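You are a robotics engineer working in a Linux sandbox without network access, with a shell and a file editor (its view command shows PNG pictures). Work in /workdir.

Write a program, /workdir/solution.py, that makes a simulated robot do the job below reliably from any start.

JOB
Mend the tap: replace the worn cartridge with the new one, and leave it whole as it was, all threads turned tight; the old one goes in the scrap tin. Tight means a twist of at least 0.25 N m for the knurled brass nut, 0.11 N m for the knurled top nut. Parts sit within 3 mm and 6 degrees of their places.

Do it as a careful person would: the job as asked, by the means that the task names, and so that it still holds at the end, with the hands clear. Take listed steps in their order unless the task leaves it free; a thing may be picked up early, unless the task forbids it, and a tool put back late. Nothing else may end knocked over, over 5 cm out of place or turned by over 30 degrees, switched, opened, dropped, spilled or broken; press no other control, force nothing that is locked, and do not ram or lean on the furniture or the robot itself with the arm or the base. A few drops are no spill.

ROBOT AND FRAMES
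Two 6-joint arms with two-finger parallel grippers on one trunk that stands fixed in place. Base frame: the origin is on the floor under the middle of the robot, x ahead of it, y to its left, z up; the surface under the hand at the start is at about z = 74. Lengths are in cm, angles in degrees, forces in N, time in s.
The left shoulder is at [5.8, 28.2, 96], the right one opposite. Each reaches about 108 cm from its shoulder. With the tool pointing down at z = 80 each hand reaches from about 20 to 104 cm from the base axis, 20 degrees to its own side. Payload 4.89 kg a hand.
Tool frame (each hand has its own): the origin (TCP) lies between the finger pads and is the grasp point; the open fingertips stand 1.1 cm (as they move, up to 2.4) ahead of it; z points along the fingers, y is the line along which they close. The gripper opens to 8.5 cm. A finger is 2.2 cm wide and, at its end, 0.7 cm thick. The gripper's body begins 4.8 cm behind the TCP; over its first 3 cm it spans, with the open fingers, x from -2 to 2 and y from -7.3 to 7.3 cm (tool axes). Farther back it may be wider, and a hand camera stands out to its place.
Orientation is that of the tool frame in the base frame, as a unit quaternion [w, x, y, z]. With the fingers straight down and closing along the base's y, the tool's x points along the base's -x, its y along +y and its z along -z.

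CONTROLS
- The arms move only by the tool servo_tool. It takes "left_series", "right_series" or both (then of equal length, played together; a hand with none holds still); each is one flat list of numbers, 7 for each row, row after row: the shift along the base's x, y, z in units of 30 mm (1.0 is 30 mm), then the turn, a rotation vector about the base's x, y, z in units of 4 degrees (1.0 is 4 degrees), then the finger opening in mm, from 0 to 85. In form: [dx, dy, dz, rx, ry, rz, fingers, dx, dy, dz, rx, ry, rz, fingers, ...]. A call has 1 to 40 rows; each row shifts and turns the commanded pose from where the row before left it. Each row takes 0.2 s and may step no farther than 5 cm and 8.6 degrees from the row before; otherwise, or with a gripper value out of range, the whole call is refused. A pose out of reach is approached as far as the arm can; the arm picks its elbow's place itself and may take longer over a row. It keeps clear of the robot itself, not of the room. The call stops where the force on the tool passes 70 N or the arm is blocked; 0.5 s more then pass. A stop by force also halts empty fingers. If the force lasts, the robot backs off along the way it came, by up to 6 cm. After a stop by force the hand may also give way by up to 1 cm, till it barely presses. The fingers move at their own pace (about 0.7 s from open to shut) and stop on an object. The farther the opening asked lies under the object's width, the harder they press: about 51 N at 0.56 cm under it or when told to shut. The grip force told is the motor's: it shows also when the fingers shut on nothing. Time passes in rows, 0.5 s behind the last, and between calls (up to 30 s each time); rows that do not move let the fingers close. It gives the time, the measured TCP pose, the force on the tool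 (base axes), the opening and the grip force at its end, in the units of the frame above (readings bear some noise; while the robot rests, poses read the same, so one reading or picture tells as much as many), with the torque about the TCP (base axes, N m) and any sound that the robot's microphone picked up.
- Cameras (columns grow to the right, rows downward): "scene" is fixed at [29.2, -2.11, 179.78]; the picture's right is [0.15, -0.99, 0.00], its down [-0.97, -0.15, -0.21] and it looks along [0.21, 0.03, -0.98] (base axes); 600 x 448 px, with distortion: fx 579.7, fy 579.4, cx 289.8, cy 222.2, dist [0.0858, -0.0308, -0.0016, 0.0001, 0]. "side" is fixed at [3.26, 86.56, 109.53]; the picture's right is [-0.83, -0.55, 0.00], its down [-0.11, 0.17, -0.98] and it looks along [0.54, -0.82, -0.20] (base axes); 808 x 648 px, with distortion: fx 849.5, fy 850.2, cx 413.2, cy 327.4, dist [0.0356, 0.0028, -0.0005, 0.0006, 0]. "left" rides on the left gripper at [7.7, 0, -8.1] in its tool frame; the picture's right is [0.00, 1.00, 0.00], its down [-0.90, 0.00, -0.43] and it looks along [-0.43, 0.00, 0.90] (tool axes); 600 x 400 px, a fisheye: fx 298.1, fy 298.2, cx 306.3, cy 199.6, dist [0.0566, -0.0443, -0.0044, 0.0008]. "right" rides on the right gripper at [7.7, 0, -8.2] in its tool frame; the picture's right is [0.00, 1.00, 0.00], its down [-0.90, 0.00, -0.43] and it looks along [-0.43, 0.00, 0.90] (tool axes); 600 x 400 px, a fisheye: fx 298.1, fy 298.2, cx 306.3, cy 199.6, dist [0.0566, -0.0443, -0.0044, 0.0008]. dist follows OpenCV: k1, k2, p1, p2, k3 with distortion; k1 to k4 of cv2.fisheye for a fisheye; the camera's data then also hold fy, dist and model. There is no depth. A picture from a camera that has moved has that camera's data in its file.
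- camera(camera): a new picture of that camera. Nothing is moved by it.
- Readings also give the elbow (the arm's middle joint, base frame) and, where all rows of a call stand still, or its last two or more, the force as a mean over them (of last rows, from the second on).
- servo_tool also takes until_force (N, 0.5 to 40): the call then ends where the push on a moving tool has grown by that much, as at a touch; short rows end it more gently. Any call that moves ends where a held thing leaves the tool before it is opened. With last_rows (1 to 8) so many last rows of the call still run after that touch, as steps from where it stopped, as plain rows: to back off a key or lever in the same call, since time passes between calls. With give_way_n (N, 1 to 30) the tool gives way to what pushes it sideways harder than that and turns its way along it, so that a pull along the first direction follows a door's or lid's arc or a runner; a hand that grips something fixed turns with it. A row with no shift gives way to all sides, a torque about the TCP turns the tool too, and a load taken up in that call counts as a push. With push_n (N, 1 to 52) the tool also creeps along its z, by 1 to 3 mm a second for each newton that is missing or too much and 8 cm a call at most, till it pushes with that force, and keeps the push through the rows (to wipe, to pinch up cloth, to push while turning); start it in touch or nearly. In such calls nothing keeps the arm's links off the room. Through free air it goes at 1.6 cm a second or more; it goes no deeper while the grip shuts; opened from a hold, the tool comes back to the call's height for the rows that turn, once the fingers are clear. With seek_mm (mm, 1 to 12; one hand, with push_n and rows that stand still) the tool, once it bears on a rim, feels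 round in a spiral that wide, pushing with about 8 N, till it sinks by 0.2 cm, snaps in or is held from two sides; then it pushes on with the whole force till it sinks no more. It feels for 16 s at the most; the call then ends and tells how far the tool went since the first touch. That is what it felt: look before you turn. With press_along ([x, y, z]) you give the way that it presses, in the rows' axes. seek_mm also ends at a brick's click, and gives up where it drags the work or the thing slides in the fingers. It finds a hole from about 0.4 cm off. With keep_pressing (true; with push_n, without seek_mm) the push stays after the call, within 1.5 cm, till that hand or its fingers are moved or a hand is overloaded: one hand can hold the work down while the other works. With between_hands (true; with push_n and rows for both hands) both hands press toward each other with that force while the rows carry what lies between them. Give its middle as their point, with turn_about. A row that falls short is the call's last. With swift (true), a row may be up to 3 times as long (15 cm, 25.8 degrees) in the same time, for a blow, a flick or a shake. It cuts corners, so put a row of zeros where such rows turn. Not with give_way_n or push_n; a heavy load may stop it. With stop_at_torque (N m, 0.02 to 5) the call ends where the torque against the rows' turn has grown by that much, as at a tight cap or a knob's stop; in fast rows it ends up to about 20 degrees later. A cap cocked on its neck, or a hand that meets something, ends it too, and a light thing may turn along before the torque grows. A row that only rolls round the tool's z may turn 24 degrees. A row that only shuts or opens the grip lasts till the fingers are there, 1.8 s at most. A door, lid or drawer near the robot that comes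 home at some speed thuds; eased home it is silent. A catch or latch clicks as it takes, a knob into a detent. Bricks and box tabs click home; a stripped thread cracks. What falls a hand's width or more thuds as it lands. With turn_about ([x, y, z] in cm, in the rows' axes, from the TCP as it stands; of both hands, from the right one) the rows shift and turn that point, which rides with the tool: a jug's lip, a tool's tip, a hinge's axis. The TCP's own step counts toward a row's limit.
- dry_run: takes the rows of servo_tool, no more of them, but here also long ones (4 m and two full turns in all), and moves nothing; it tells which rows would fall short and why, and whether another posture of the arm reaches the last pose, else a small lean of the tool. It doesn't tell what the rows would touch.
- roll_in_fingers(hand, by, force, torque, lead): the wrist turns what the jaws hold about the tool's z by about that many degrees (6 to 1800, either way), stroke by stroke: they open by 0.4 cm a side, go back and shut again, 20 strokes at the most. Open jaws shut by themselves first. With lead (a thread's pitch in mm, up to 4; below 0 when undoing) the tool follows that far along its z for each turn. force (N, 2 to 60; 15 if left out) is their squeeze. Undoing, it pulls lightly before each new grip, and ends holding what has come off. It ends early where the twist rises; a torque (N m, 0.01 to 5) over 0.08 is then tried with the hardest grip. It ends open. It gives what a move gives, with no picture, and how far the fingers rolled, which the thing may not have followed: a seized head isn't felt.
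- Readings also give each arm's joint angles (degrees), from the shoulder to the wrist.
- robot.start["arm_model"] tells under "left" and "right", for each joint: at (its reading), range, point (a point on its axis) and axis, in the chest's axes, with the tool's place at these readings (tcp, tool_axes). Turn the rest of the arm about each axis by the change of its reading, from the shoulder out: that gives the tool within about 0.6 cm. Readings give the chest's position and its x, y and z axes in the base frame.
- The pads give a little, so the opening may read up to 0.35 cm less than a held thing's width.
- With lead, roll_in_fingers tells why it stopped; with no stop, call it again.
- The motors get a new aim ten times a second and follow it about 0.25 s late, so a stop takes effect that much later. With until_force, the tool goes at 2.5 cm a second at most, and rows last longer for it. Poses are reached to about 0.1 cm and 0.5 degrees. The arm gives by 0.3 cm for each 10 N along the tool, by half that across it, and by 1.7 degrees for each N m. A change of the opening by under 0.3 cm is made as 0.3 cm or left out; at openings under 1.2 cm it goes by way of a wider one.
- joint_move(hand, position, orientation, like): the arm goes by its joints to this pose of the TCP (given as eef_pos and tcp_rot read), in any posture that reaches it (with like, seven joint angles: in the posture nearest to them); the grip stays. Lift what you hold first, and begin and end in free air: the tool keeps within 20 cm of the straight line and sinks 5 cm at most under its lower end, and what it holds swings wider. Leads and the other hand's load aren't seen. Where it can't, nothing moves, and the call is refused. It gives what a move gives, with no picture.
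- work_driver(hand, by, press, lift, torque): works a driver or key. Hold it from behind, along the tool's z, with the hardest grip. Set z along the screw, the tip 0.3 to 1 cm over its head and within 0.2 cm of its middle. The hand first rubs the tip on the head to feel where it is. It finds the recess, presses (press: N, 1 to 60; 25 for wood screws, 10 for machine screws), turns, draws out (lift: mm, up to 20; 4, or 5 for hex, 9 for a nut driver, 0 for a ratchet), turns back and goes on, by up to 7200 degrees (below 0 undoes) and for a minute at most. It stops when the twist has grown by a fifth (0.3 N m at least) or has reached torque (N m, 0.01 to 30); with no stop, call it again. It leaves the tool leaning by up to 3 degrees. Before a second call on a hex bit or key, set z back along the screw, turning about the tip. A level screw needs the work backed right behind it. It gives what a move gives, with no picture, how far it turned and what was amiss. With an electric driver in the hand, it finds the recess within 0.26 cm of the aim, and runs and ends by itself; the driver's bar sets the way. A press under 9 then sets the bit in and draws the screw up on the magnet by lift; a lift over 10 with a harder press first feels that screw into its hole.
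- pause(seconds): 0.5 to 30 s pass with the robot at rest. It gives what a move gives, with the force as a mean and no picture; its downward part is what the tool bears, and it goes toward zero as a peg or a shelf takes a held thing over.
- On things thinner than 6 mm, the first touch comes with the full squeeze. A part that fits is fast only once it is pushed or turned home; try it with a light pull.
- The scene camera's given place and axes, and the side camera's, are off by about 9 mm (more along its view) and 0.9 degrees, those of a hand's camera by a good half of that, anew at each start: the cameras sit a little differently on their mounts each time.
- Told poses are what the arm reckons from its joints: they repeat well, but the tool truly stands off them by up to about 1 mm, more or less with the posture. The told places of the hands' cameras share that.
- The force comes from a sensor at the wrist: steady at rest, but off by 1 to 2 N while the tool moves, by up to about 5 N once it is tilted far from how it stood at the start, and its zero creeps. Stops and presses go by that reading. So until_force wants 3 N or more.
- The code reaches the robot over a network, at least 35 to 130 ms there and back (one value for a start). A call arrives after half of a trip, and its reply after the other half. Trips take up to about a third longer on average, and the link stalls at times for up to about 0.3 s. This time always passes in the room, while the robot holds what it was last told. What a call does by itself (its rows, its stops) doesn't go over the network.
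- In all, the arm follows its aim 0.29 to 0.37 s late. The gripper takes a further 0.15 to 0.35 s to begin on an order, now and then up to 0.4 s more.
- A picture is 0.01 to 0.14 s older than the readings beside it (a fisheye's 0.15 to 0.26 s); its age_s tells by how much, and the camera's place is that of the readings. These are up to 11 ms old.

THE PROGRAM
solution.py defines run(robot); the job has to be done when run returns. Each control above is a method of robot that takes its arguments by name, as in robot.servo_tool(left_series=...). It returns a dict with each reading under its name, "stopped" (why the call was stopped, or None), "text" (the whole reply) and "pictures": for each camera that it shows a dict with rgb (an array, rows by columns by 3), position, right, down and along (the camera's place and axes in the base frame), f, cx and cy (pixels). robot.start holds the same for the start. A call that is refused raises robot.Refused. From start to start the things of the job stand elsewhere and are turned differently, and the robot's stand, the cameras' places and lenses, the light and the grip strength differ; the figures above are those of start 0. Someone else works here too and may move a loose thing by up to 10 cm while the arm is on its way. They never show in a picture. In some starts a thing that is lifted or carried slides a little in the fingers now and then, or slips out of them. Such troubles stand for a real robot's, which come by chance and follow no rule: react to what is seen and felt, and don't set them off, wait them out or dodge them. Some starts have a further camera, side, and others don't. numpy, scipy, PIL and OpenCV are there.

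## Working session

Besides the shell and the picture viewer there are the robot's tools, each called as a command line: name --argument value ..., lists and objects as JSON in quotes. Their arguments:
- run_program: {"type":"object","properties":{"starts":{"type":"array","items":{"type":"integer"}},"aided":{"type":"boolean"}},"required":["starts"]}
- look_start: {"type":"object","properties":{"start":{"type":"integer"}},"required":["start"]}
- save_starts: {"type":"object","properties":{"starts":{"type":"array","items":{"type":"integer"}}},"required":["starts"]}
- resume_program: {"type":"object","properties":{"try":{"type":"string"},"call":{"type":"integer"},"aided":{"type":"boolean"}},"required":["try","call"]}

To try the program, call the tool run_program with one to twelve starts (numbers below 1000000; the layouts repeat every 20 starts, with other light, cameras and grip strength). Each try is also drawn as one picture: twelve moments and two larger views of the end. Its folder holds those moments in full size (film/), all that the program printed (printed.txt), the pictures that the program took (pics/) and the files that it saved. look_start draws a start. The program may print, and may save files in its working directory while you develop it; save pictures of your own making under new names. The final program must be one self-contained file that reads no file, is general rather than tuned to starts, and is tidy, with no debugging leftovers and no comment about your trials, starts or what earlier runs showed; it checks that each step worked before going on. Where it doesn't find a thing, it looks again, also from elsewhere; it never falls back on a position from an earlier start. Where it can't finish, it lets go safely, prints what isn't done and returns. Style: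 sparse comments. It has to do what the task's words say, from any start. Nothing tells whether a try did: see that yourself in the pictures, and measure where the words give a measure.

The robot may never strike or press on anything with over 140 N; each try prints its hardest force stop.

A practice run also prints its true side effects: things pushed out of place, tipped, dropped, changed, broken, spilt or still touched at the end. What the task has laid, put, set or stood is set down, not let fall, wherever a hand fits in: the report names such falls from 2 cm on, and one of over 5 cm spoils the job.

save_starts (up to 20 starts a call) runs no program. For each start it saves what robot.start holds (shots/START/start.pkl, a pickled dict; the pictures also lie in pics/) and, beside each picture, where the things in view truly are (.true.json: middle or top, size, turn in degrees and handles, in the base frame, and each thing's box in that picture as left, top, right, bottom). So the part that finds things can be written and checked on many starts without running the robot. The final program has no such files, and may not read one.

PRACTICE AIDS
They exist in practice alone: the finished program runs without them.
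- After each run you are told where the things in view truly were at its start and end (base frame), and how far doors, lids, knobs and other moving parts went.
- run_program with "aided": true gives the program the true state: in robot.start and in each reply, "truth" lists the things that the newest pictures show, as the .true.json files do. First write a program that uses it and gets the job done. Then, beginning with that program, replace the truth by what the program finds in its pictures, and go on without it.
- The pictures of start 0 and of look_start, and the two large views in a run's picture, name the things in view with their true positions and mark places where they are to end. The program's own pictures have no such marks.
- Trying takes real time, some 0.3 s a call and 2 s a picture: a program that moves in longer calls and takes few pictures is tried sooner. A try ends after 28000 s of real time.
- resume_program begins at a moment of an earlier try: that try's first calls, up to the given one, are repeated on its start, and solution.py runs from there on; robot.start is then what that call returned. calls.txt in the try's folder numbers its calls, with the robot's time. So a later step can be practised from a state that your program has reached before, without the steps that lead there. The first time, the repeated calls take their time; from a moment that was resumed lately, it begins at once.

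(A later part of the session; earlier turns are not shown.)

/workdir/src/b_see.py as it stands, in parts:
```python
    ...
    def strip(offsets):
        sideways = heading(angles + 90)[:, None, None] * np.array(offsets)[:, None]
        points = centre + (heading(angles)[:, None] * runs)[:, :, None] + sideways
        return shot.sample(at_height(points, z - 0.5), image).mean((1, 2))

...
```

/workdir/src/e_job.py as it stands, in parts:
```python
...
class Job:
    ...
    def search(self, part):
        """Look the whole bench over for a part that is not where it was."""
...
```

run_program --starts '[0,2,3,4,5,6,7,8,9,10,12,13]' --aided true

```text
start 0: the program ran to its end; ended at 144 s after 98 calls; force stops 0; side effects: none; picture: runs/014_start0/film.png
truly, at the start (base frame, cm): new cartridge middle [46.3, 0.2, 78.6], turned 37.0 degrees; chrome handle middle [54.8, 3.0, 86.0], turned -90.0 degrees; chrome dome middle [58.0, 3.0, 83.3], turned -90.0 degrees; knurled top nut middle [58.0, 3.0, 87.7], turned -90.0 degrees; scrap tin top [52.0, -14.5, 74.4], turned -90.0 degrees; wall lamp plug middle [74.8, 36.2, 112.2], turned -90.0 degrees; leaflet middle [63.9, 31.2, 88.3], turned -100.0 degrees; wall lamp cord middle [74.5, 29.5, 134.3]; teal mailer left inner wall middle [55.6, -28.2, 74.1], turned to 0.0 degrees (shut 90.0, open 0.0); teal mailer left wall top middle [55.6, -31.4, 74.1], turned to 0.0 degrees (shut 90.0, open 0.0); teal mailer left outer wall middle [55.6, -34.7, 74.1], turned to -0.0 degrees (shut 90.0, open 0.0); teal mailer left front ear middle [47.1, -35.5, 74.1], turned to -0.0 degrees (shut 90.0, open 0.0); scrap tin middle [52.0, -14.5, 75.4], turned -90.0 degrees; teal mailer left back ear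 middle [64.1, -35.5, 74.1], turned to 0.0 degrees (shut 90.0, open 0.0); teal mailer middle [55.6, -47.0, 74.1], turned -90.0 degrees; teal mailer front wall middle [47.0, -47.0, 74.1], turned to 0.0 degrees (shut 90.0, open 0.0)
truly, at the end (base frame, cm): new cartridge middle [46.3, 0.2, 78.6], turned 37.0 degrees; chrome handle middle [54.7, 3.0, 85.8], turned -90.0 degrees; chrome dome middle [58.0, 3.0, 83.3], turned -90.0 degrees; knurled top nut middle [60.0, -17.0, 74.8], turned 67.0 degrees; worn cartridge middle [57.9, 3.0, 83.1], turned -90.0 degrees; scrap tin top [51.7, -14.5, 74.4], turned -88.0 degrees; scrap tin middle [51.7, -14.5, 75.4], turned -88.0 degrees; teal mailer left inner wall middle [55.6, -28.2, 74.1], turned to 0.0 degrees (shut 90.0, open 0.0); teal mailer left wall top middle [55.6, -31.4, 74.1], turned to 0.0 degrees (shut 90.0, open 0.0); teal mailer left outer wall middle [55.6, -34.7, 74.1], turned to -0.0 degrees (shut 90.0, open 0.0); teal mailer left front ear middle [47.1, -35.5, 74.1], turned to -0.0 degrees (shut 90.0, open 0.0); wall lamp plug middle [74.8, 36.2, 112.2], turned -90.0 degrees; teal mailer left back ear middle [64.1, -35.5, 74.1], turned to 0.0 degrees (shut 90.0, open 0.0)
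truly, parts that move: teal mailer left inner wall turns from 90 (shut) to 0 (open) degrees: 0 at the start, 0 to 0 on the way, 0 at the end; teal mailer left wall top turns from 90 (shut) to 0 (open) degrees: 0 at the start, 0 to 0 on the way, 0 at the end; teal mailer left outer wall turns from 90 (shut) to 0 (open) degrees: -0 at the start, -0 to -0 on the way, -0 at the end; teal mailer left front ear turns from 90 (shut) to 0 (open) degrees: -0 at the start, -0 to -0 on the way, -0 at the end; teal mailer left back ear turns from 90 (shut) to 0 (open) degrees: 0 at the start, 0 to 0 on the way, 0 at the end; teal mailer front wall turns from 90 (shut) to 0 (open) degrees: 0 at the start, 0 to 0 on the way, 0 at the end; teal mailer left lid wing turns from 90 (shut) to 0 (open) degrees: 0 at the start, 0 to 0 on the way, 0 at the end
not done: Slipped('it left the fingers')

start 2: the program ran to its end; ended at 464 s after 308 calls; force stops 0; side effects: none; picture: runs/014_start2/film.png
truly, at the start (base frame, cm): new cartridge middle [93.5, 3.4, 78.6], turned 89.0 degrees; chrome handle middle [79.8, 8.0, 86.0], turned -90.0 degrees; chrome dome middle [83.0, 8.0, 83.3], turned -90.0 degrees; knurled top nut middle [83.0, 8.0, 87.7], turned -90.0 degrees; scrap tin top [77.0, -9.5, 74.4], turned -90.0 degrees; leaflet middle [89.1, 39.3, 88.3], turned -94.0 degrees; scrap tin middle [77.0, -9.5, 75.4], turned -90.0 degrees; teal mailer left front ear middle [72.1, -30.5, 74.1], turned to -0.0 degrees (shut 90.0, open 0.0); wall lamp plug middle [99.8, 41.2, 112.2], turned -90.0 degrees; teal mailer left inner wall middle [80.6, -23.2, 74.1], turned to 0.0 degrees (shut 90.0, open 0.0); teal mailer left wall top middle [80.6, -26.4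, 74.1], turned to 0.0 degrees (shut 90.0, open 0.0); teal mailer left outer wall middle [80.6, -29.7, 74.1], turned to -0.0 degrees (shut 90.0, open 0.0); teal mailer front wall middle [72.0, -42.0, 74.1], turned to 0.0 degrees (shut 90.0, open 0.0); teal mailer left back ear middle [89.1, -30.5, 74.1], turned to 0.0 degrees (shut 90.0, open 0.0); teal mailer middle [80.6, -42.0, 74.1], turned -90.0 degrees
truly, at the end (base frame, cm): new cartridge middle [69.2, 19.0, 78.6], turned 89.0 degrees; red pressure ring middle [69.1, 5.0, 74.5], turned -105.0 degrees; chrome handle middle [71.7, -0.3, 74.9], turned -45.0 degrees; knurled brass nut middle [74.0, 7.2, 75.0], turned 2.0 degrees; chrome dome middle [74.0, 24.9, 75.5], turned -78.0 degrees; knurled top nut middle [74.0, 16.9, 74.8], turned -62.0 degrees; worn cartridge middle [76.9, -9.5, 79.0], turned -105.0 degrees; scrap tin top [77.0, -9.5, 74.4], turned -90.0 degrees; scrap tin middle [77.0, -9.5, 75.4], turned -90.0 degrees; teal mailer left inner wall middle [80.6, -23.2, 74.1], turned to 0.0 degrees (shut 90.0, open 0.0); teal mailer left wall top middle [80.6, -26.4, 74.1], turned to 0.0 degrees (shut 90.0, open 0.0); teal mailer left outer wall middle [80.6, -29.7, 74.1], turned to -0.0 degrees (shut 90.0, open 0.0); teal mailer left front ear middle [72.1, -30.5, 74.1], turned to -0.0 degrees (shut 90.0, open 0.0); teal mailer left back ear middle [89.1, -30.5, 74.1], turned to 0.0 degrees (shut 90.0, open 0.0)
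truly, parts that move: teal mailer left front ear turns from 90 (shut) to 0 (open) degrees: -0 at the start, -0 to -0 on the way, -0 at the end; teal mailer left inner wall turns from 90 (shut) to 0 (open) degrees: 0 at the start, 0 to 0 on the way, 0 at the end; teal mailer left wall top turns from 90 (shut) to 0 (open) degrees: 0 at the start, 0 to 0 on the way, 0 at the end; teal mailer left outer wall turns from 90 (shut) to 0 (open) degrees: -0 at the start, -0 to -0 on the way, -0 at the end; teal mailer front wall turns from 90 (shut) to 0 (open) degrees: 0 at the start, 0 to 0 on the way, 0 at the end; teal mailer left back ear turns from 90 (shut) to 0 (open) degrees: 0 at the start, 0 to 0 on the way, 0 at the end; teal mailer left lid wing turns from 90 (shut) to 0 (open) degrees: 0 at the start, 0 to 0 on the way, 0 at the end
not done: Failed('the new cartridge cannot be taken the right way round')

start 3: the program ran to its end; ended at 579 s after 370 calls; force stops 0; side effects: none; picture: runs/014_start3/film.png
truly, at the start (base frame, cm): new cartridge middle [72.2, 15.6, 78.6], turned 98.0 degrees; chrome handle middle [79.7, 8.0, 86.0], turned -90.0 degrees; chrome dome middle [83.0, 8.0, 83.3], turned -90.0 degrees; knurled top nut middle [83.0, 8.0, 87.7], turned -90.0 degrees; scrap tin top [77.0, -9.5, 74.4], turned -90.0 degrees
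truly, at the end (base frame, cm): new cartridge middle [82.9, 8.0, 83.1], turned -90.0 degrees; chrome handle middle [75.0, 21.8, 74.9], turned -105.0 degrees; chrome dome middle [83.0, 8.0, 83.3], turned -105.0 degrees; knurled top nut middle [74.1, 2.0, 74.8], turned -148.0 degrees; worn cartridge middle [77.1, -9.5, 79.0], turned -105.0 degrees; scrap tin top [77.0, -9.5, 74.4], turned -90.0 degrees; scrap tin middle [77.0, -9.5, 75.4], turned -90.0 degrees; teal mailer left inner wall middle [80.6, -23.2, 74.1], turned to 0.0 degrees (shut 90.0, open 0.0); teal mailer left wall top middle [80.6, -26.4, 74.1], turned to 0.0 degrees (shut 90.0, open 0.0); teal mailer left outer wall middle [80.6, -29.7, 74.1], turned to -0.0 degrees (shut 90.0, open 0.0); teal mailer left front ear middle [72.1, -30.5, 74.1], turned to -0.0 degrees (shut 90.0, open 0.0); teal mailer left back ear middle [89.1, -30.5, 74.1], turned to 0.0 degrees (shut 90.0, open 0.0)
truly, parts that move: teal mailer left inner wall turns from 90 (shut) to 0 (open) degrees: 0 at the start, 0 to 0 on the way, 0 at the end; teal mailer left wall top turns from 90 (shut) to 0 (open) degrees: 0 at the start, 0 to 0 on the way, 0 at the end; teal mailer left front ear turns from 90 (shut) to 0 (open) degrees: -0 at the start, -0 to -0 on the way, -0 at the end; teal mailer left outer wall turns from 90 (shut) to 0 (open) degrees: -0 at the start, -0 to -0 on the way, -0 at the end; teal mailer left back ear turns from 90 (shut) to 0 (open) degrees: 0 at the start, 0 to 0 on the way, 0 at the end; teal mailer left lid wing turns from 90 (shut) to 0 (open) degrees: 0 at the start, 0 to 0 on the way, 0 at the end; teal mailer front wall turns from 90 (shut) to 0 (open) degrees: 0 at the start, 0 to 0 on the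 way, 0 at the end
not done: Slipped('it left the fingers')

start 4: the program ran to its end; ended at 719 s after 479 calls; force stops 0; side effects: none; picture: runs/014_start4/film.png
truly, at the start (base frame, cm): new cartridge middle [48.4, 8.3, 78.6], turned -164.0 degrees; chrome handle middle [54.7, -7.0, 86.0], turned -90.0 degrees; chrome dome middle [58.0, -7.0, 83.3], turned -90.0 degrees; knurled top nut middle [58.0, -7.0, 87.7], turned -90.0 degrees; scrap tin top [46.9, -9.4, 74.4], turned 97.0 degrees; wall lamp plug middle [74.8, 26.2, 112.2], turned -90.0 degrees; leaflet middle [63.7, 23.7, 88.3], turned -102.0 degrees; wall lamp cord middle [74.5, 19.5, 134.3]; teal mailer left inner wall middle [55.6, -38.2, 74.1], turned to 0.0 degrees (shut 90.0, open 0.0); teal mailer left back ear middle [64.1, -45.5, 74.1], turned to 0.0 degrees (shut 90.0, open 0.0); teal mailer left wall top middle [55.6, -41.4, 74.1], turned to 0.0 degrees (shut 90.0, open 0.0); teal mailer left lid wing middle [72.7, -46.6, 74.1], turned to 0.0 degrees (shut 90.0, open 0.0); teal mailer left outer wall middle [55.6, -44.7, 74.1], turned to -0.0 degrees (shut 90.0, open 0.0); scrap tin middle [46.9, -9.4, 75.4], turned 97.0 degrees; teal mailer left front ear middle [47.1, -45.5, 74.1], turned to -0.0 degrees (shut 90.0, open 0.0); teal mailer back wall middle [64.2, -57.0, 74.1], turned to -0.0 degrees (shut 90.0, open 0.0)
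truly, at the end (base frame, cm): new cartridge middle [55.6, -14.2, 75.6], turned -169.0 degrees; chrome handle middle [48.6, -12.2, 76.8], turned 17.0 degrees; chrome dome middle [58.0, -7.0, 83.3], turned -75.0 degrees; knurled top nut middle [58.0, -7.0, 87.7], turned -87.0 degrees; worn cartridge middle [43.8, -12.3, 79.0], turned -179.0 degrees; scrap tin top [46.8, -9.6, 74.4], turned 96.0 degrees; scrap tin middle [46.8, -9.6, 75.4], turned 96.0 degrees
truly, parts that move: teal mailer left inner wall turns from 90 (shut) to 0 (open) degrees: 0 at the start, 0 to 0 on the way, 0 at the end; teal mailer left back ear turns from 90 (shut) to 0 (open) degrees: 0 at the start, 0 to 0 on the way, 0 at the end; teal mailer left wall top turns from 90 (shut) to 0 (open) degrees: 0 at the start, 0 to 0 on the way, 0 at the end; teal mailer left lid wing turns from 90 (shut) to 0 (open) degrees: 0 at the start, 0 to 0 on the way, 0 at the end; teal mailer left outer wall turns from 90 (shut) to 0 (open) degrees: -0 at the start, -0 to -0 on the way, -0 at the end; teal mailer left front ear turns from 90 (shut) to 0 (open) degrees: -0 at the start, -0 to -0 on the way, -0 at the end; teal mailer back wall turns from 90 (shut) to 0 (open) degrees: -0 at the start, -0 to -0 on the way, -0 at the end; teal mailer lid turns from 90 (shut) to 0 (open) degrees: -0 at the start, -0 to -0 on the way, -0 at the end
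done

start 5: the program ran to its end; ended at 467 s after 312 calls; force stops 0; side effects: none; picture: runs/014_start5/film.png
truly, at the start (base frame, cm): new cartridge middle [92.8, -0.7, 78.6], turned 143.0 degrees; chrome handle middle [79.7, 8.0, 86.0], turned -90.0 degrees; chrome dome middle [83.0, 8.0, 83.3], turned -90.0 degrees; knurled top nut middle [83.0, 8.0, 87.7], turned -90.0 degrees; scrap tin top [77.0, -9.5, 74.4], turned -90.0 degrees; leaflet middle [86.8, 39.4, 88.3], turned -82.0 degrees; wall lamp plug middle [99.7, 41.2, 112.2], turned -90.0 degrees; scrap tin middle [77.0, -9.5, 75.4], turned -90.0 degrees
truly, at the end (base frame, cm): new cartridge middle [69.1, 21.1, 78.6], turned 147.0 degrees; red pressure ring middle [69.0, 6.0, 74.5], turned -92.0 degrees; chrome handle middle [71.8, -0.4, 74.9], turned -45.0 degrees; knurled brass nut middle [74.0, 25.9, 75.0], turned -61.0 degrees; chrome dome middle [71.1, 14.0, 75.5], turned -15.0 degrees; knurled top nut middle [76.0, 18.0, 74.8], turned -61.0 degrees; worn cartridge middle [77.1, -9.5, 79.0], turned -105.0 degrees; scrap tin top [77.0, -9.5, 74.4], turned -90.0 degrees; scrap tin middle [77.0, -9.5, 75.4], turned -90.0 degrees; teal mailer left inner wall middle [80.6, -23.2, 74.1], turned to 0.0 degrees (shut 90.0, open 0.0); teal mailer left wall top middle [80.6, -26.4, 74.1], turned to 0.0 degrees (shut 90.0, open 0.0); teal mailer left outer wall middle [80.6, -29.7, 74.1], turned to -0.0 degrees (shut 90.0, open 0.0); teal mailer left front ear middle [72.1, -30.5, 74.1], turned to -0.0 degrees (shut 90.0, open 0.0); teal mailer left back ear middle [89.1, -30.5, 74.1], turned to 0.0 degrees (shut 90.0, open 0.0)
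truly, parts that move: teal mailer left inner wall turns from 90 (shut) to 0 (open) degrees: 0 at the start, 0 to 0 on the way, 0 at the end; teal mailer left wall top turns from 90 (shut) to 0 (open) degrees: 0 at the start, 0 to 0 on the way, 0 at the end; teal mailer left outer wall turns from 90 (shut) to 0 (open) degrees: -0 at the start, -0 to -0 on the way, -0 at the end; teal mailer left front ear turns from 90 (shut) to 0 (open) degrees: -0 at the start, -0 to -0 on the way, -0 at the end; teal mailer left back ear turns from 90 (shut) to 0 (open) degrees: 0 at the start, 0 to 0 on the way, 0 at the end; teal mailer left lid wing turns from 90 (shut) to 0 (open) degrees: 0 at the start, 0 to 0 on the way, 0 at the end; teal mailer front wall turns from 90 (shut) to 0 (open) degrees: 0 at the start, 0 to 0 on the way, 0 at the end; teal mailer back wall turns from 90 (shut) to 0 (open) degrees: -0 at the start, -0 to -0 on the way, -0 at the end
not done: Failed('the new cartridge cannot be taken the right way round')

start 6: the program ran to its end; ended at 606 s after 391 calls; force stops 0; side effects: none; picture: runs/014_start6/film.png
truly, at the start (base frame, cm): new cartridge middle [72.0, 13.4, 78.6], turned -87.0 degrees; chrome handle middle [79.7, -2.0, 86.0], turned -90.0 degrees; chrome dome middle [83.0, -2.0, 83.3], turned -90.0 degrees; knurled top nut middle [83.0, -2.0, 87.7], turned -90.0 degrees; scrap tin top [77.0, -19.5, 74.4], turned -90.0 degrees; scrap tin middle [77.0, -19.5, 75.4], turned -90.0 degrees; leaflet middle [88.4, 28.8, 88.3], turned -86.0 degrees; teal mailer left front ear middle [72.1, -40.5, 74.1], turned to -0.0 degrees (shut 90.0, open 0.0); teal mailer left inner wall middle [80.6, -33.2, 74.1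], turned to 0.0 degrees (shut 90.0, open 0.0); teal mailer left wall top middle [80.6, -36.4, 74.1], turned to 0.0 degrees (shut 90.0, open 0.0); teal mailer left outer wall middle [80.6, -39.7, 74.1], turned to -0.0 degrees (shut 90.0, open 0.0)
truly, at the end (base frame, cm): new cartridge middle [82.8, -2.0, 83.1], turned -90.0 degrees; chrome handle middle [70.8, 2.8, 74.9], turned -45.0 degrees; chrome dome middle [83.0, -2.0, 83.3], turned -45.0 degrees; knurled top nut middle [90.0, -11.9, 74.8], turned -177.0 degrees; worn cartridge middle [77.1, -19.4, 79.0], turned -104.0 degrees; scrap tin top [77.0, -19.5, 74.4], turned -90.0 degrees; scrap tin middle [77.0, -19.5, 75.4], turned -90.0 degrees; teal mailer left inner wall middle [80.6, -33.2, 74.1], turned to 0.0 degrees (shut 90.0, open 0.0); teal mailer left wall top middle [80.6, -36.4, 74.1], turned to 0.0 degrees (shut 90.0, open 0.0); teal mailer left outer wall middle [80.6, -39.7, 74.1], turned to -0.0 degrees (shut 90.0, open 0.0); teal mailer left front ear middle [72.1, -40.5, 74.1], turned to -0.0 degrees (shut 90.0, open 0.0); teal mailer left back ear middle [89.1, -40.5, 74.1], turned to 0.0 degrees (shut 90.0, open 0.0)
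truly, parts that move: teal mailer left front ear turns from 90 (shut) to 0 (open) degrees: -0 at the start, -0 to -0 on the way, -0 at the end; teal mailer left inner wall turns from 90 (shut) to 0 (open) degrees: 0 at the start, 0 to 0 on the way, 0 at the end; teal mailer left wall top turns from 90 (shut) to 0 (open) degrees: 0 at the start, 0 to 0 on the way, 0 at the end; teal mailer left outer wall turns from 90 (shut) to 0 (open) degrees: -0 at the start, -0 to -0 on the way, -0 at the end; teal mailer left back ear turns from 90 (shut) to 0 (open) degrees: 0 at the start, 0 to 0 on the way, 0 at the end; teal mailer left lid wing turns from 90 (shut) to 0 (open) degrees: 0 at the start, 0 to 0 on the way, 0 at the end; teal mailer back wall turns from 90 (shut) to 0 (open) degrees: -0 at the start, -0 to -0 on the way, -0 at the end; teal mailer lid turns from 90 (shut) to 0 (open) degrees: -0 at the start, -0 to -0 on the way, -0 at the end
not done: Slipped('it left the fingers')

start 7: the program ran to its end; ended at 455 s after 303 calls; force stops 0; side effects: none; picture: runs/014_start7/film.png
truly, at the start (base frame, cm): new cartridge middle [72.0, 22.5, 78.6], turned -96.0 degrees; chrome handle middle [79.8, 8.0, 86.0], turned -90.0 degrees; chrome dome middle [83.0, 8.0, 83.3], turned -90.0 degrees; knurled top nut middle [83.0, 8.0, 87.7], turned -90.0 degrees; scrap tin top [77.0, -9.5, 74.4], turned -90.0 degrees; teal mailer left front ear middle [72.1, -30.5, 74.1], turned to -0.0 degrees (shut 90.0, open 0.0); teal mailer left inner wall middle [80.6, -23.2, 74.1], turned to 0.0 degrees (shut 90.0, open 0.0); scrap tin middle [77.0, -9.5, 75.4], turned -90.0 degrees; teal mailer left wall top middle [80.6, -26.4, 74.1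], turned to 0.0 degrees (shut 90.0, open 0.0); teal mailer left outer wall middle [80.6, -29.7, 74.1], turned to -0.0 degrees (shut 90.0, open 0.0); teal mailer front wall middle [72.0, -42.0, 74.1], turned to 0.0 degrees (shut 90.0, open 0.0); teal mailer middle [80.6, -42.0, 74.1], turned -90.0 degrees; teal mailer left back ear middle [89.1, -30.5, 74.1], turned to 0.0 degrees (shut 90.0, open 0.0); teal mailer right front ear middle [72.1, -53.5, 74.1], turned to -0.0 degrees (shut 90.0, open 0.0); teal mailer back wall middle [89.2, -42.0, 74.1], turned to -0.0 degrees (shut 90.0, open 0.0)
truly, at the end (base frame, cm): new cartridge middle [77.8, 24.0, 78.6], turned -97.0 degrees; red pressure ring middle [68.0, 4.0, 74.5], turned -75.0 degrees; chrome handle middle [71.7, -0.3, 74.9], turned -45.0 degrees; knurled brass nut middle [69.3, 22.8, 75.0], turned 148.0 degrees; chrome dome middle [69.0, 11.0, 75.5], turned -105.0 degrees; knurled top nut middle [73.0, 15.0, 74.8], turned -149.0 degrees; worn cartridge middle [76.9, -9.2, 79.0], turned -105.0 degrees; scrap tin top [77.0, -9.5, 74.4], turned -90.0 degrees; scrap tin middle [77.0, -9.5, 75.4], turned -90.0 degrees; teal mailer left inner wall middle [80.6, -23.2, 74.1], turned to 0.0 degrees (shut 90.0, open 0.0); teal mailer left wall top middle [80.6, -26.4, 74.1], turned to 0.0 degrees (shut 90.0, open 0.0); teal mailer left outer wall middle [80.6, -29.7, 74.1], turned to -0.0 degrees (shut 90.0, open 0.0); teal mailer left front ear middle [72.1, -30.5, 74.1], turned to -0.0 degrees (shut 90.0, open 0.0)
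truly, parts that move: teal mailer left front ear turns from 90 (shut) to 0 (open) degrees: -0 at the start, -0 to -0 on the way, -0 at the end; teal mailer left inner wall turns from 90 (shut) to 0 (open) degrees: 0 at the start, 0 to 0 on the way, 0 at the end; teal mailer left wall top turns from 90 (shut) to 0 (open) degrees: 0 at the start, 0 to 0 on the way, 0 at the end; teal mailer left outer wall turns from 90 (shut) to 0 (open) degrees: -0 at the start, -0 to -0 on the way, -0 at the end; teal mailer front wall turns from 90 (shut) to 0 (open) degrees: 0 at the start, 0 to 0 on the way, 0 at the end; teal mailer left back ear turns from 90 (shut) to 0 (open) degrees: 0 at the start, 0 to 0 on the way, 0 at the end; teal mailer right front ear turns from 90 (shut) to 0 (open) degrees: -0 at the start, -0 to -0 on the way, -0 at the end; teal mailer back wall turns from 90 (shut) to 0 (open) degrees: -0 at the start, -0 to -0 on the way, -0 at the end
not done: Failed('the new cartridge cannot be taken the right way round')

start 8: the program ran to its end; ended at 715 s after 484 calls; force stops 0; side effects: none; picture: runs/014_start8/film.png
truly, at the start (base frame, cm): new cartridge middle [59.9, 14.5, 78.6], turned 66.0 degrees; chrome handle middle [64.7, 8.0, 86.0], turned -90.0 degrees; chrome dome middle [68.0, 8.0, 83.3], turned -90.0 degrees; knurled top nut middle [68.0, 8.0, 87.7], turned -90.0 degrees; scrap tin top [62.0, -9.5, 74.4], turned -90.0 degrees; leaflet middle [76.7, 39.8, 88.3], turned -92.0 degrees; wall lamp plug middle [84.7, 41.2, 112.2], turned -90.0 degrees; scrap tin middle [62.0, -9.5, 75.4], turned -90.0 degrees; teal mailer left front ear middle [57.1, -30.5, 74.1], turned to -0.0 degrees (shut 90.0,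 open 0.0); teal mailer left inner wall middle [65.6, -23.2, 74.1], turned to 0.0 degrees (shut 90.0, open 0.0); teal mailer left wall top middle [65.6, -26.4, 74.1], turned to 0.0 degrees (shut 90.0, open 0.0); teal mailer left outer wall middle [65.6, -29.7, 74.1], turned to -0.0 degrees (shut 90.0, open 0.0); teal mailer left back ear middle [74.1, -30.5, 74.1], turned to 0.0 degrees (shut 90.0, open 0.0); teal mailer front wall middle [57.0, -42.0, 74.1], turned to 0.0 degrees (shut 90.0, open 0.0); wall lamp cord middle [84.5, 34.6, 134.3]; teal mailer middle [65.6, -42.0, 74.1], turned -90.0 degrees
truly, at the end (base frame, cm): new cartridge middle [67.9, 8.0, 83.1], turned -90.0 degrees; chrome handle middle [64.8, 8.0, 86.0], turned -90.0 degrees; chrome dome middle [68.0, 8.0, 83.3], turned -46.0 degrees; knurled top nut middle [68.0, 8.0, 87.7], turned -108.0 degrees; worn cartridge middle [61.8, -9.4, 79.0], turned -105.0 degrees; scrap tin top [62.0, -9.5, 74.4], turned -90.0 degrees; scrap tin middle [62.0, -9.5, 75.4], turned -90.0 degrees
truly, parts that move: teal mailer left front ear turns from 90 (shut) to 0 (open) degrees: -0 at the start, -0 to -0 on the way, -0 at the end; teal mailer left inner wall turns from 90 (shut) to 0 (open) degrees: 0 at the start, 0 to 0 on the way, 0 at the end; teal mailer left wall top turns from 90 (shut) to 0 (open) degrees: 0 at the start, 0 to 0 on the way, 0 at the end; teal mailer left outer wall turns from 90 (shut) to 0 (open) degrees: -0 at the start, -0 to -0 on the way, -0 at the end; teal mailer left back ear turns from 90 (shut) to 0 (open) degrees: 0 at the start, 0 to 0 on the way, 0 at the end; teal mailer front wall turns from 90 (shut) to 0 (open) degrees: 0 at the start, 0 to 0 on the way, 0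 at the end; teal mailer left lid wing turns from 90 (shut) to 0 (open) degrees: 0 at the start, 0 to 0 on the way, 0 at the end; teal mailer back wall turns from 90 (shut) to 0 (open) degrees: -0 at the start, -0 to -0 on the way, -0 at the end
done

start 9: the program ran to its end; ended at 627 s after 413 calls; force stops 0; side effects: none; picture: runs/014_start9/film.png
truly, at the start (base frame, cm): new cartridge middle [76.1, 15.1, 78.6], turned 72.0 degrees; chrome handle middle [79.8, 8.0, 86.0], turned -90.0 degrees; chrome dome middle [83.0, 8.0, 83.3], turned -90.0 degrees; knurled top nut middle [83.0, 8.0, 87.7], turned -90.0 degrees; scrap tin top [77.0, -9.5, 74.4], turned -90.0 degrees; leaflet middle [90.5, 39.0, 88.3], turned -92.0 degrees; wall lamp plug middle [99.8, 41.2, 112.2], turned -90.0 degrees; teal mailer left front ear middle [72.1, -30.5, 74.1], turned to -0.0 degrees (shut 90.0, open 0.0)
truly, at the end (base frame, cm): new cartridge middle [82.9, 8.0, 83.1], turned -90.0 degrees; chrome handle middle [79.7, 8.0, 85.8], turned -90.0 degrees; chrome dome middle [83.0, 8.0, 83.3], turned -105.0 degrees; knurled top nut middle [74.0, 2.0, 74.8], turned -149.0 degrees; worn cartridge middle [77.1, -9.5, 79.0], turned -106.0 degrees; scrap tin top [77.0, -9.5, 74.4], turned -90.0 degrees; scrap tin middle [77.0, -9.5, 75.4], turned -90.0 degrees; teal mailer left inner wall middle [80.6, -23.2, 74.1], turned to 0.0 degrees (shut 90.0, open 0.0); teal mailer left wall top middle [80.6, -26.4, 74.1], turned to 0.0 degrees (shut 90.0, open 0.0); teal mailer left outer wall middle [80.6, -29.7, 74.1], turned to -0.0 degrees (shut 90.0, open 0.0); teal mailer left front ear middle [72.1, -30.5, 74.1], turned to -0.0 degrees (shut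 90.0, open 0.0); teal mailer left back ear middle [89.1, -30.5, 74.1], turned to 0.0 degrees (shut 90.0, open 0.0)
truly, parts that move: teal mailer left front ear turns from 90 (shut) to 0 (open) degrees: -0 at the start, -0 to -0 on the way, -0 at the end; teal mailer left inner wall turns from 90 (shut) to 0 (open) degrees: 0 at the start, 0 to 0 on the way, 0 at the end; teal mailer left wall top turns from 90 (shut) to 0 (open) degrees: 0 at the start, 0 to 0 on the way, 0 at the end; teal mailer left outer wall turns from 90 (shut) to 0 (open) degrees: -0 at the start, -0 to -0 on the way, -0 at the end; teal mailer left back ear turns from 90 (shut) to 0 (open) degrees: 0 at the start, 0 to 0 on the way, 0 at the end; teal mailer left lid wing turns from 90 (shut) to 0 (open) degrees: 0 at the start, 0 to 0 on the way, 0 at the end; teal mailer front wall turns from 90 (shut) to 0 (open) degrees: 0 at the start, 0 to 0 on the way, 0 at the end
not done: Slipped('the fingers met something on the way down')

start 10: the program ran to its end; ended at 427 s after 287 calls; force stops 0; side effects: tap nut is still touched; picture: runs/014_start10/film.png
truly, at the start (base frame, cm): new cartridge middle [61.7, 23.2, 78.6], turned 131.0 degrees; chrome handle middle [69.8, 13.0, 86.0], turned -90.0 degrees; chrome dome middle [73.0, 13.0, 83.3], turned -90.0 degrees; knurled top nut middle [73.0, 13.0, 87.7], turned -90.0 degrees; scrap tin top [67.0, -4.5, 74.4], turned -90.0 degrees; leaflet middle [77.8, 44.1, 88.3], turned -96.0 degrees; wall lamp plug middle [89.8, 46.2, 112.2], turned -90.0 degrees; teal mailer left front ear middle [62.1, -25.5, 74.1], turned to -0.0 degrees (shut 90.0, open 0.0); teal mailer left wall top middle [70.6,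 -21.4, 74.1], turned to 0.0 degrees (shut 90.0, open 0.0); teal mailer left inner wall middle [70.6, -18.2, 74.1], turned to 0.0 degrees (shut 90.0, open 0.0); teal mailer left outer wall middle [70.6, -24.7, 74.1], turned to -0.0 degrees (shut 90.0, open 0.0); scrap tin middle [67.0, -4.5, 75.4], turned -90.0 degrees; teal mailer front wall middle [62.0, -37.0, 74.1], turned to 0.0 degrees (shut 90.0, open 0.0); teal mailer left back ear middle [79.1, -25.5, 74.1], turned to 0.0 degrees (shut 90.0, open 0.0); teal mailer middle [70.6, -37.0, 74.1], turned -90.0 degrees; teal mailer back wall middle [79.2, -37.0, 74.1], turned to -0.0 degrees (shut 90.0, open 0.0)
truly, at the end (base frame, cm): new cartridge middle [72.9, 13.0, 83.2], turned -89.0 degrees; red pressure ring middle [73.0, 13.0, 83.3], turned -98.0 degrees; chrome handle middle [61.8, 4.7, 74.9], turned -44.0 degrees; knurled brass nut middle [65.1, -3.0, 108.6], turned 0.0 degrees; chrome dome middle [81.0, -5.1, 75.5], turned -75.0 degrees; knurled top nut middle [80.0, 3.0, 74.8], turned -177.0 degrees; worn cartridge middle [67.1, -4.6, 79.0], turned -105.0 degrees; scrap tin top [67.0, -4.5, 74.4], turned -90.0 degrees; scrap tin middle [67.0, -4.5, 75.4], turned -90.0 degrees; teal mailer left inner wall middle [70.6, -18.2, 74.1], turned to 0.0 degrees (shut 90.0, open 0.0); teal mailer left wall top middle [70.6, -21.4, 74.1], turned to 0.0 degrees (shut 90.0, open 0.0); teal mailer left outer wall middle [70.6, -24.7, 74.1], turned to -0.0 degrees (shut 90.0, open 0.0); teal mailer left front ear middle [62.1, -25.5, 74.1], turned to -0.0 degrees (shut 90.0, open 0.0); teal mailer left back ear middle [79.1, -25.5, 74.1], turned to 0.0 degrees (shut 90.0, open 0.0)
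truly, parts that move: teal mailer left front ear turns from 90 (shut) to 0 (open) degrees: -0 at the start, -0 to -0 on the way, -0 at the end; teal mailer left wall top turns from 90 (shut) to 0 (open) degrees: 0 at the start, 0 to 0 on the way, 0 at the end; teal mailer left inner wall turns from 90 (shut) to 0 (open) degrees: 0 at the start, 0 to 0 on the way, 0 at the end; teal mailer left outer wall turns from 90 (shut) to 0 (open) degrees: -0 at the start, -0 to -0 on the way, -0 at the end; teal mailer front wall turns from 90 (shut) to 0 (open) degrees: 0 at the start, 0 to 0 on the way, 0 at the end; teal mailer left back ear turns from 90 (shut) to 0 (open) degrees: 0 at the start, 0 to 0 on the way, 0 at the end; teal mailer back wall turns from 90 (shut) to 0 (open) degrees: -0 at the start, -0 to -0 on the way, -0 at the end; teal mailer left lid wing turns from 90 (shut) to 0 (open) degrees: 0 at the start, 0 to 0 on the way, 0 at the end
not done: Failed('the brass nut does not go on')

start 12: the program ran to its end; ended at 352 s after 220 calls; force stops 0; side effects: tap worn is still touched; picture: runs/014_start12/film.png
truly, at the start (base frame, cm): new cartridge middle [78.7, 29.1, 78.6], turned -145.0 degrees; chrome handle middle [79.8, 3.0, 86.0], turned -90.0 degrees; chrome dome middle [83.0, 3.0, 83.3], turned -90.0 degrees; knurled top nut middle [83.0, 3.0, 87.7], turned -90.0 degrees; scrap tin top [71.5, 5.0, 74.4], turned 90.0 degrees; wall lamp plug middle [99.8, 36.2, 112.2], turned -90.0 degrees; leaflet middle [92.9, 34.0, 88.3], turned -90.0 degrees; scrap tin middle [71.5, 5.0, 75.4], turned 90.0 degrees; teal mailer left front ear middle [72.1, -35.5, 74.1], turned to -0.0 degrees (shut 90.0, open 0.0);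 teal mailer left inner wall middle [80.6, -28.2, 74.1], turned to 0.0 degrees (shut 90.0, open 0.0); teal mailer left wall top middle [80.6, -31.4, 74.1], turned to 0.0 degrees (shut 90.0, open 0.0)
truly, at the end (base frame, cm): new cartridge middle [78.7, 29.1, 78.6], turned -145.0 degrees; red pressure ring middle [75.0, -5.0, 74.5], turned -15.0 degrees; chrome handle middle [75.9, 16.2, 74.9], turned -75.0 degrees; knurled brass nut middle [77.0, 23.0, 75.0], turned -1.0 degrees; chrome dome middle [74.0, -17.0, 75.5], turned -75.0 degrees; knurled top nut middle [77.9, -9.0, 74.8], turned -179.0 degrees; worn cartridge middle [73.1, -11.2, 107.5], turned -104.0 degrees; scrap tin top [71.5, 5.0, 74.4], turned 90.0 degrees; scrap tin middle [71.5, 5.0, 75.4], turned 90.0 degrees; teal mailer left inner wall middle [80.6, -28.2, 74.1], turned to 0.0 degrees (shut 90.0, open 0.0); teal mailer left wall top middle [80.6, -31.4, 74.1], turned to 0.0 degrees (shut 90.0, open 0.0); teal mailer left front ear middle [72.1, -35.5, 74.1], turned to -0.0 degrees (shut 90.0, open 0.0); teal mailer left outer wall middle [80.6, -34.7, 74.1], turned to -0.0 degrees (shut 90.0, open 0.0)
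truly, parts that move: teal mailer left front ear turns from 90 (shut) to 0 (open) degrees: -0 at the start, -0 to -0 on the way, -0 at the end; teal mailer left inner wall turns from 90 (shut) to 0 (open) degrees: 0 at the start, 0 to 0 on the way, 0 at the end; teal mailer left wall top turns from 90 (shut) to 0 (open) degrees: 0 at the start, 0 to 0 on the way, 0 at the end; teal mailer left outer wall turns from 90 (shut) to 0 (open) degrees: -0 at the start, -0 to -0 on the way, -0 at the end; teal mailer left back ear turns from 90 (shut) to 0 (open) degrees: 0 at the start, 0 to 0 on the way, 0 at the end; teal mailer left lid wing turns from 90 (shut) to 0 (open) degrees: 0 at the start, 0 to 0 on the way, 0 at the end; teal mailer front wall turns from 90 (shut) to 0 (open) degrees: 0 at the start, 0 to 0 on the way, 0 at the end; teal mailer back wall turns from 90 (shut) to 0 (open) degrees: -0 at the start, -0 to -0 on the way, -0 at the end
not done: Failed('no free way for the hand')

start 13: the program ran to its end; ended at 425 s after 281 calls; force stops 0; side effects: tap cartridge on the floor; picture: runs/014_start13/film.png
truly, at the start (base frame, cm): new cartridge middle [87.7, 15.3, 78.6], turned -57.0 degrees; chrome handle middle [74.7, 13.0, 86.0], turned -90.0 degrees; chrome dome middle [78.0, 13.0, 83.3], turned -90.0 degrees; knurled top nut middle [78.0, 13.0, 87.7], turned -90.0 degrees; scrap tin top [72.0, -4.5, 74.4], turned -90.0 degrees; leaflet middle [82.6, 43.6, 88.3], turned -83.0 degrees; teal mailer left front ear middle [67.1, -25.5, 74.1], turned to -0.0 degrees (shut 90.0, open 0.0); scrap tin middle [72.0, -4.5, 75.4], turned -90.0 degrees; teal mailer left inner wall middle [75.6, -18.2, 74.1], turned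 to 0.0 degrees (shut 90.0, open 0.0); teal mailer left wall top middle [75.6, -21.4, 74.1], turned to 0.0 degrees (shut 90.0, open 0.0)
truly, at the end (base frame, cm): new cartridge middle [-19.2, 88.1, 1.9], turned 81.0 degrees; red pressure ring middle [77.9, 13.0, 79.0], turned -75.0 degrees; chrome handle middle [84.2, -0.1, 74.9], turned -14.0 degrees; knurled brass nut middle [66.0, 19.1, 75.0], turned -1.0 degrees; chrome dome middle [69.0, 7.0, 75.5], turned -45.0 degrees; knurled top nut middle [71.0, 23.0, 74.8], turned -179.0 degrees; worn cartridge middle [71.9, -4.5, 79.0], turned -105.0 degrees; scrap tin top [72.0, -4.5, 74.4], turned -90.0 degrees; scrap tin middle [72.0, -4.5, 75.4], turned -90.0 degrees; teal mailer left inner wall middle [75.6, -18.2, 74.1], turned to 0.0 degrees (shut 90.0, open 0.0); teal mailer left wall top middle [75.6, -21.4, 74.1], turned to 0.0 degrees (shut 90.0, open 0.0); teal mailer left outer wall middle [75.6, -24.7, 74.1], turned to -0.0 degrees (shut 90.0, open 0.0); teal mailer left front ear middle [67.1, -25.5, 74.1], turned to -0.0 degrees (shut 90.0, open 0.0); teal mailer left back ear middle [84.1, -25.5, 74.1], turned to 0.0 degrees (shut 90.0, open 0.0)
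truly, parts that move: teal mailer left front ear turns from 90 (shut) to 0 (open) degrees: -0 at the start, -0 to -0 on the way, -0 at the end; teal mailer left inner wall turns from 90 (shut) to 0 (open) degrees: 0 at the start, 0 to 0 on the way, 0 at the end; teal mailer left wall top turns from 90 (shut) to 0 (open) degrees: 0 at the start, 0 to 0 on the way, 0 at the end; teal mailer left outer wall turns from 90 (shut) to 0 (open) degrees: -0 at the start, -0 to -0 on the way, -0 at the end; teal mailer left back ear turns from 90 (shut) to 0 (open) degrees: 0 at the start, 0 to 0 on the way, 0 at the end; teal mailer left lid wing turns from 90 (shut) to 0 (open) degrees: 0 at the start, 0 to 0 on the way, 0 at the end; teal mailer back wall turns from 90 (shut) to 0 (open) degrees: -0 at the start, -0 to -0 on the way, -0 at the end; teal mailer lid turns from 90 (shut) to 0 (open) degrees: -0 at the start, -0 to -0 on the way, -0 at the end
not done: Slipped('the fingers met something on the way down')
```

```bash
cd /workdir; cat > lg.py <<'E'
#!/usr/bin/env python3
# lg.py run_start pattern before after
import sys,re
def short(l):
    l=re.sub(r'\s+',' ',l.strip()); l=l.replace('[ ','[').replace(' ]',']').replace('.0,',',').replace('; the commanded pose is now the measured one','').replace('red pressure ','').replace(' cartridge','').replace('np.float64','').replace('array','')
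    return l[:int(sys.argv[5]) if len(sys.argv)>5 else 200]
a,b=sys.argv[1].split('_'); L=[l for l in open(f'/workdir/runs/{a}_start{b}/log.txt')]
B,A=int(sys.argv[3]),int(sys.argv[4]); keep=set()
for i,l in enumerate(L):
    if re.search(sys.argv[2],l): keep|=set(range(max(0,i-B),min(len(L),i+A+1)))
print('==',sys.argv[1])
for i in sorted(keep): print(short(L[i]))
E
for s in 0 3 6 9 10 12; do python3 lg.py 014_$s TRACE 4 2; done
```

```text
== 014_0
[127.6] pic 014_gripped_top [58.02 2.96 90.09 120.25 0.1] handle(54.7, 3, 86, -90, 1) top nut(58, 3, 88.3, -87, 0)
[129.7] pulled top nut [0. 0.4 -0.9] 2.44
[131.0] pic 015_lifted_top [57.98 2.95 92.19 120.25 0.1] top nut(58, 3, 90.5, -87, 0) worn(57.9, 3, 83.1, -90, 0)
[132.6] !! stopped in row 5 (right hand): the held thing left the tool ['heard: thud'] [61.75 2.63 92.13 89.84 0.] 1.36 [-0.5 0.4 0.]
[132.6] TRACE run > mend > take_off > set_down > go > move > _send2 > send it left the fingers
[132.6] pic 016_fail_top [61.75 2.63 92.13 89.84 0.] handle(54.7, 3, 85.8, -90, 5) top nut(60, -17, 74.8, 67, 1) scrap tin(51.7, -14.5, 75.4, -88, 0)
[135.7] pic 017_fail_top [61.75 2.59 95.01 89.84 0.] top nut(60, -17, 74.8, 67, 0)
== 014_3
[560.4] touch dome 0.15 [-0.7 0.9 0.9]
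[568.5] !! ['heard: snap'] [83.07 8.01 87.31 14.93 0.42] 2.80 [-8.3 3.7 33.9]
[568.5] pressed dome -2.00 [-8.3 3.7 33.9] 2.80
[569.5] !! stopped in row 1 (left hand): the held thing left the tool [] [83.07 8.01 88.11 14.93 0.23] 2.91 [-0.5 0.9 -0.4]
[569.5] TRACE run > mend > put_on > press_home > move > _send2 > send it left the fingers
[569.5] pic 066_fail_top [83.07 8.01 88.11 14.93 0.23] dome(83, 8, 83.3, -105, 0)
[571.5] pic 067_fail_top [83.04 8.02 95. 14.93 0.24]
== 014_6
[585.9] touch dome 0.06 [-0.6 -0.3 1.5]
[594.1] !! ['heard: snap'] [83. -1.95 87.15 60. 0.08] 2.80 [-6.1 -3.9 33.3]
[594.1] pressed dome -2.00 [-6.1 -3.9 33.3] 2.80
[595.1] !! stopped in row 1 (right hand): the held thing left the tool [] [82.97 -1.95 88.02 60. -0.02] 2.53 [-0.5 -0.5 -0.2]
[595.1] TRACE run > mend > put_on > press_home > move > _send2 > send it left the fingers
[595.1] pic 073_fail_top [82.97 -1.95 88.02 60. -0.02] dome(83, -2, 83.3, -45, 0)
[597.2] pic 074_fail_top [82.98 -1.96 95. 60. -0.02]
== 014_9
[606.2] touch handle -0.02 [-0.8 0.1 1.7]
[609.0] pic 078_after_handle [82.94 8. 92.27 15.06 -0.05] handle(79.7, 8, 85.8, -90, 4)
[612.6] pic 079_see_top [73.97 1.91 83.16 59.9 0.16]
[612.6] see top nut [73.98 2.11 0.] 1.23 [73.97 1.96 0.]
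[616.1] TRACE run > mend > put_on > take > descend the fingers met something on the way down
[616.1] pic 080_fail_top [73.99 1.92 77.77 59.9 0.26] handle(79.7, 8, 85.8, -90, 5)
[618.7] pic 081_fail_top [73.91 1.9 95.04 59.9 0.16]
== 014_10
[406.3] pic 060_lifted_brass [59.14 16.88 83. -0.23 -0.] brass nut(59, 16.9, 81.6, 0, 0)
[410.8] pic 061_over_brass [73.11 12.91 92.2 119.74 0.08] brass nut(73.1, 12.9, 90.8, 120, 0)
[415.4] touch brass nut 0.57 [0.5 1.3 -1.2]
[415.4] pic 062_stuck_brass [73.1 12.98 85.5 119.74 0.08] brass nut(73.1, 12.9, 84.1, 120, 0)
[415.4] TRACE run > mend > put_on the brass nut does not go on
[415.4] pic 063_fail_brass [73.1 12.98 85.5 119.74 0.08]
[417.5] pic 064_fail_brass [73.04 12.85 95.08 119.74 0.08] brass nut(73, 12.8, 93.7, 120, 0)
== 014_12
[336.5] pulled worn [-0.8 0.7 -13.5] 2.39
[338.9] pic 040_lifted_worn [83. 2.91 93.25 14.7 -0.03] worn(82.9, 3, 90.7, -90, 0)
[338.9] pic 041_locate_tin [83. 2.91 93.25 14.7 -0.03]
[338.9] tin [71.72 4.95] 0.00 0.47
[338.9] TRACE run > mend > scrap > locate_tin > overview > go > route no free way for the hand
[338.9] pic 042_fail_worn [83. 2.91 93.25 14.7 -0.03]
[341.5] pic 043_fail_worn [83.01 2.94 94.99 14.7 -0.03] worn(82.9, 3, 92.5, -90, 0)
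```

```bash
cd /workdir; python3 lg.py 014_13 binned 0 24 170; python3 lg.py 014_4 binned 0 16 190;  python3 lg.py 014_2 binned 0 14 170; python3 lg.py 014_7 binned 0 12 170
```

```text
== 014_13
[340.0] pic 044_binned_worn [71.99 -4.53 88.04 -0.23 0.23] worn(71.9, -4.5, 79, -105, 0)
[344.0] pic 045_read_lug [85.99 8.23 86.47 -105.11 -0.]
[344.0] lug [87.78 15.49] 0.13 (([87.76, 15.42]), (-146.92321954990672))
[348.9] pic 046_see_new [87.65 15.24 87.58 32.88 0.22]
[348.9] see new [87.76 15.42] 0.26 [87.96 15.53] 0.77
[348.9] neck [87.8 15.42]
[356.9] pic 047_gripped_new [87.8 15.39 81.13 33.35 -0.33] new(87.7, 15.3, 78.7, -57, 0)
[359.0] pic 048_lifted_new [87.8 15.39 87.57 33.35 -0.33] new(87.6, 15.3, 85.1, -57, 0)
[363.0] pic 049_over_new [77.94 13.03 93.19 -0. -0.23] new(77.8, 13, 90.7, -90, 0)
[366.8] entered -0.03 [-0.1 0. 0.6]
[369.0] inserted 1.74 [-0.2 0.2 -3.8]
[369.0] pic 050_in_new [78.06 12.95 87.36 -0. -0.23] new(77.9, 13, 84.9, -90, 0)
[379.9] pressed new -2.00 [-12.4 3.4 36.4] 2.40
[382.2] proud new 0.21 [-3.4 0.1 0.3]
[383.7] pic 051_after_new [78.1 13. 92.27 -0. 0.46] new(78, 13, 88.6, -90, 3)
[386.9] !! ['heard: thud'] [70.11 30.91 83.11 29.91 0.24] 5.16 [-0.49 0.25 0.11]
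[386.9] pic 052_see_pressure [70.11 30.91 83.11 29.91 0.24] new(-19.5, 86, 1.7, -99, 90)
[386.9] see pressure ring [69.98 30.93 0.] 1.00 [69.97 30.97 0.]
[394.5] pic 053_gripped_pressure [70. 31. 76.56 30.13 0.36] new(-19.2, 88.1, 1.9, 81, 90) ring(70, 31, 74.5, -75, 0)
[396.6] pic 054_lifted_pressure [69.97 31. 83.07 30.27 -0.08] ring(69.9, 31, 81, -75, 0)
[400.4] pic 055_over_pressure [77.99 13.06 92.24 30.27 -0.08] ring(77.9, 13, 90.2, -75, 0)
[405.8] touch pressure ring -0.34 [-0.5 -0.3 1.4]
[408.8] pic 056_after_pressure [77.99 13.09 92.23 30.27 -0.08] ring(77.9, 13, 79, -75, 0)
[411.6] pic 057_see_brass [65.98 19.12 83.02 -14.82 -0.]
[411.6] see brass nut [66.14 19.12 0.] 0.90 [66.02 19.13 0.]
== 014_4
[345.5] pic 050_binned_worn [47.14 -11.15 88.06 -119.94 5.19] worn(46.8, -11.8, 79, 136, 0)
[352.1] pic 051_read_lug [50.29 15.61 86.47 74.73 0.14]
[352.1] lug [48.47 8.14] 0.17 (([48.38, 8.2]), (106.48430847017806))
[354.5] pic 052_see_new [48.28 8.31 87.56 31.47 0.03]
[354.5] see new [48.38 8.2] 0.30 [48.59 8.36] 0.75
[354.5] neck [48.34 8.2]
[360.6] pic 053_gripped_new [48.3 8.23 81.12 31.47 -0.05] new(48.3, 8.4, 78.7, -164, 0)
[362.8] pic 054_lifted_new [48.24 8.22 87.59 31.47 -0.05] new(48.2, 8.4, 85.1, -164, 0)
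[368.3] pic 055_over_new [57.96 -6.96 93.19 104.86 0.32] new(57.8, -6.9, 90.7, -90, 0)
[372.1] entered -0.01 [0.3 -0.2 -0.5]
[374.0] inserted 1.99 [0.9 0.1 -4.1]
[374.0] pic 056_in_new [58.03 -6.97 87.59 104.86 0.16] new(57.9, -7, 85.1, -90, 0)
[384.9] pressed new -2.00 [-6.2 -2.2 34.3] 2.41
[387.6] proud new 0.28 [-0.3 0.1 -1.1]
[389.0] pic 057_after_new [57.99 -6.99 92.2 105.11 -0.18] new(57.9, -7, 88.8, -89, 0)
[391.8] pic 058_see_pressure [67.87 -2.95 83.02 60.1 -0.27] new(55.6, -14.2, 75.6, -169, 90) worn(46.5, -11.8, 79, 137, 0) scrap tin(46.9, -9.5, 75.4, 96, 0)
[391.8] see pressure ring [67.87 -2.77 0.] 0.99 [67.83 -2.93 0.]
== 014_2
[354.0] pic 044_binned_worn [76.8 -9.58 87.95 0.23 0.11] worn(76.9, -9.5, 79, -105, 0)
[356.8] pic 045_see_new [93. 3.39 87.61 -0.03 14.93]
[356.8] see new [93.11 3.26] 0.38 [93.44 3.31] 0.84
[356.8] neck [93.28 3.31]
[363.8] pic 046_gripped_new [92.87 3.3 81.18 0.08 14.93] new(93.5, 3.3, 78.7, 89, 0)
[366.2] pic 047_lifted_new [92.86 3.32 87.65 0.08 14.93] new(93.5, 3.4, 85.2, 89, 0)
[373.5] pic 048_carried_new [68.4 18.86 84.73 0.03 15.06] new(69.1, 18.9, 82.2, 89, 0)
[377.3] set down new [68.91 18.91 0.] 0.01
[382.7] pic 049_read_lug [75.25 22.58 86.41 30.02 -0.05] new(69.2, 18.9, 78.6, 89, 0)
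[382.7] lug [68.91 18.91] 0.10 None
[384.3] pic 050_read_lug [75.98 20.81 86.4 15.17 0.14]
[384.3] lug [68.91 18.91] 0.09 None
[386.4] pic 051_read_lug [74.08 24.15 86.4 45.03 0.11]
[386.4] lug [68.91 18.91] 0.09 None
[388.5] pic 052_see_new [68.82 18.88 87.55 30.13 0.33]
== 014_7
[329.5] pic 044_binned_worn [76.98 -9.28 88.03 0.11 -0.11] worn(76.9, -9.2, 79, -105, 0)
[333.7] pic 045_read_lug [78.66 26.24 86.54 29.55 0.17]
[333.7] lug [72.03 22.61] 0.08 None
[335.4] pic 046_read_lug [79.45 24.51 86.57 14.93 -0.31]
[335.4] lug [72.03 22.61] 0.08 None
[337.4] pic 047_read_lug [77.5 27.79 86.52 44.67 0.04]
[337.4] lug [72.03 22.61] 0.07 None
[339.6] pic 048_see_new [72.25 22.55 87.67 29.8 -0.08]
[339.6] see new [72.23 22.61] 0.21 [72.3 22.58] 0.72
[339.6] neck [72.14 22.49]
[345.4] pic 049_gripped_new [72.18 22.45 81.1 29.8 -0.08] new(72, 22.5, 78.7, -96, 0)
[347.7] pic 050_lifted_new [72.11 22.46 87.64 29.8 -0.08] new(72, 22.5, 85.2, -96, 0)
[349.9] pic 051_carried_new [78.01 23.94 84.61 29.8 -0.08] new(77.9, 24, 82.2, -96, 0)
```

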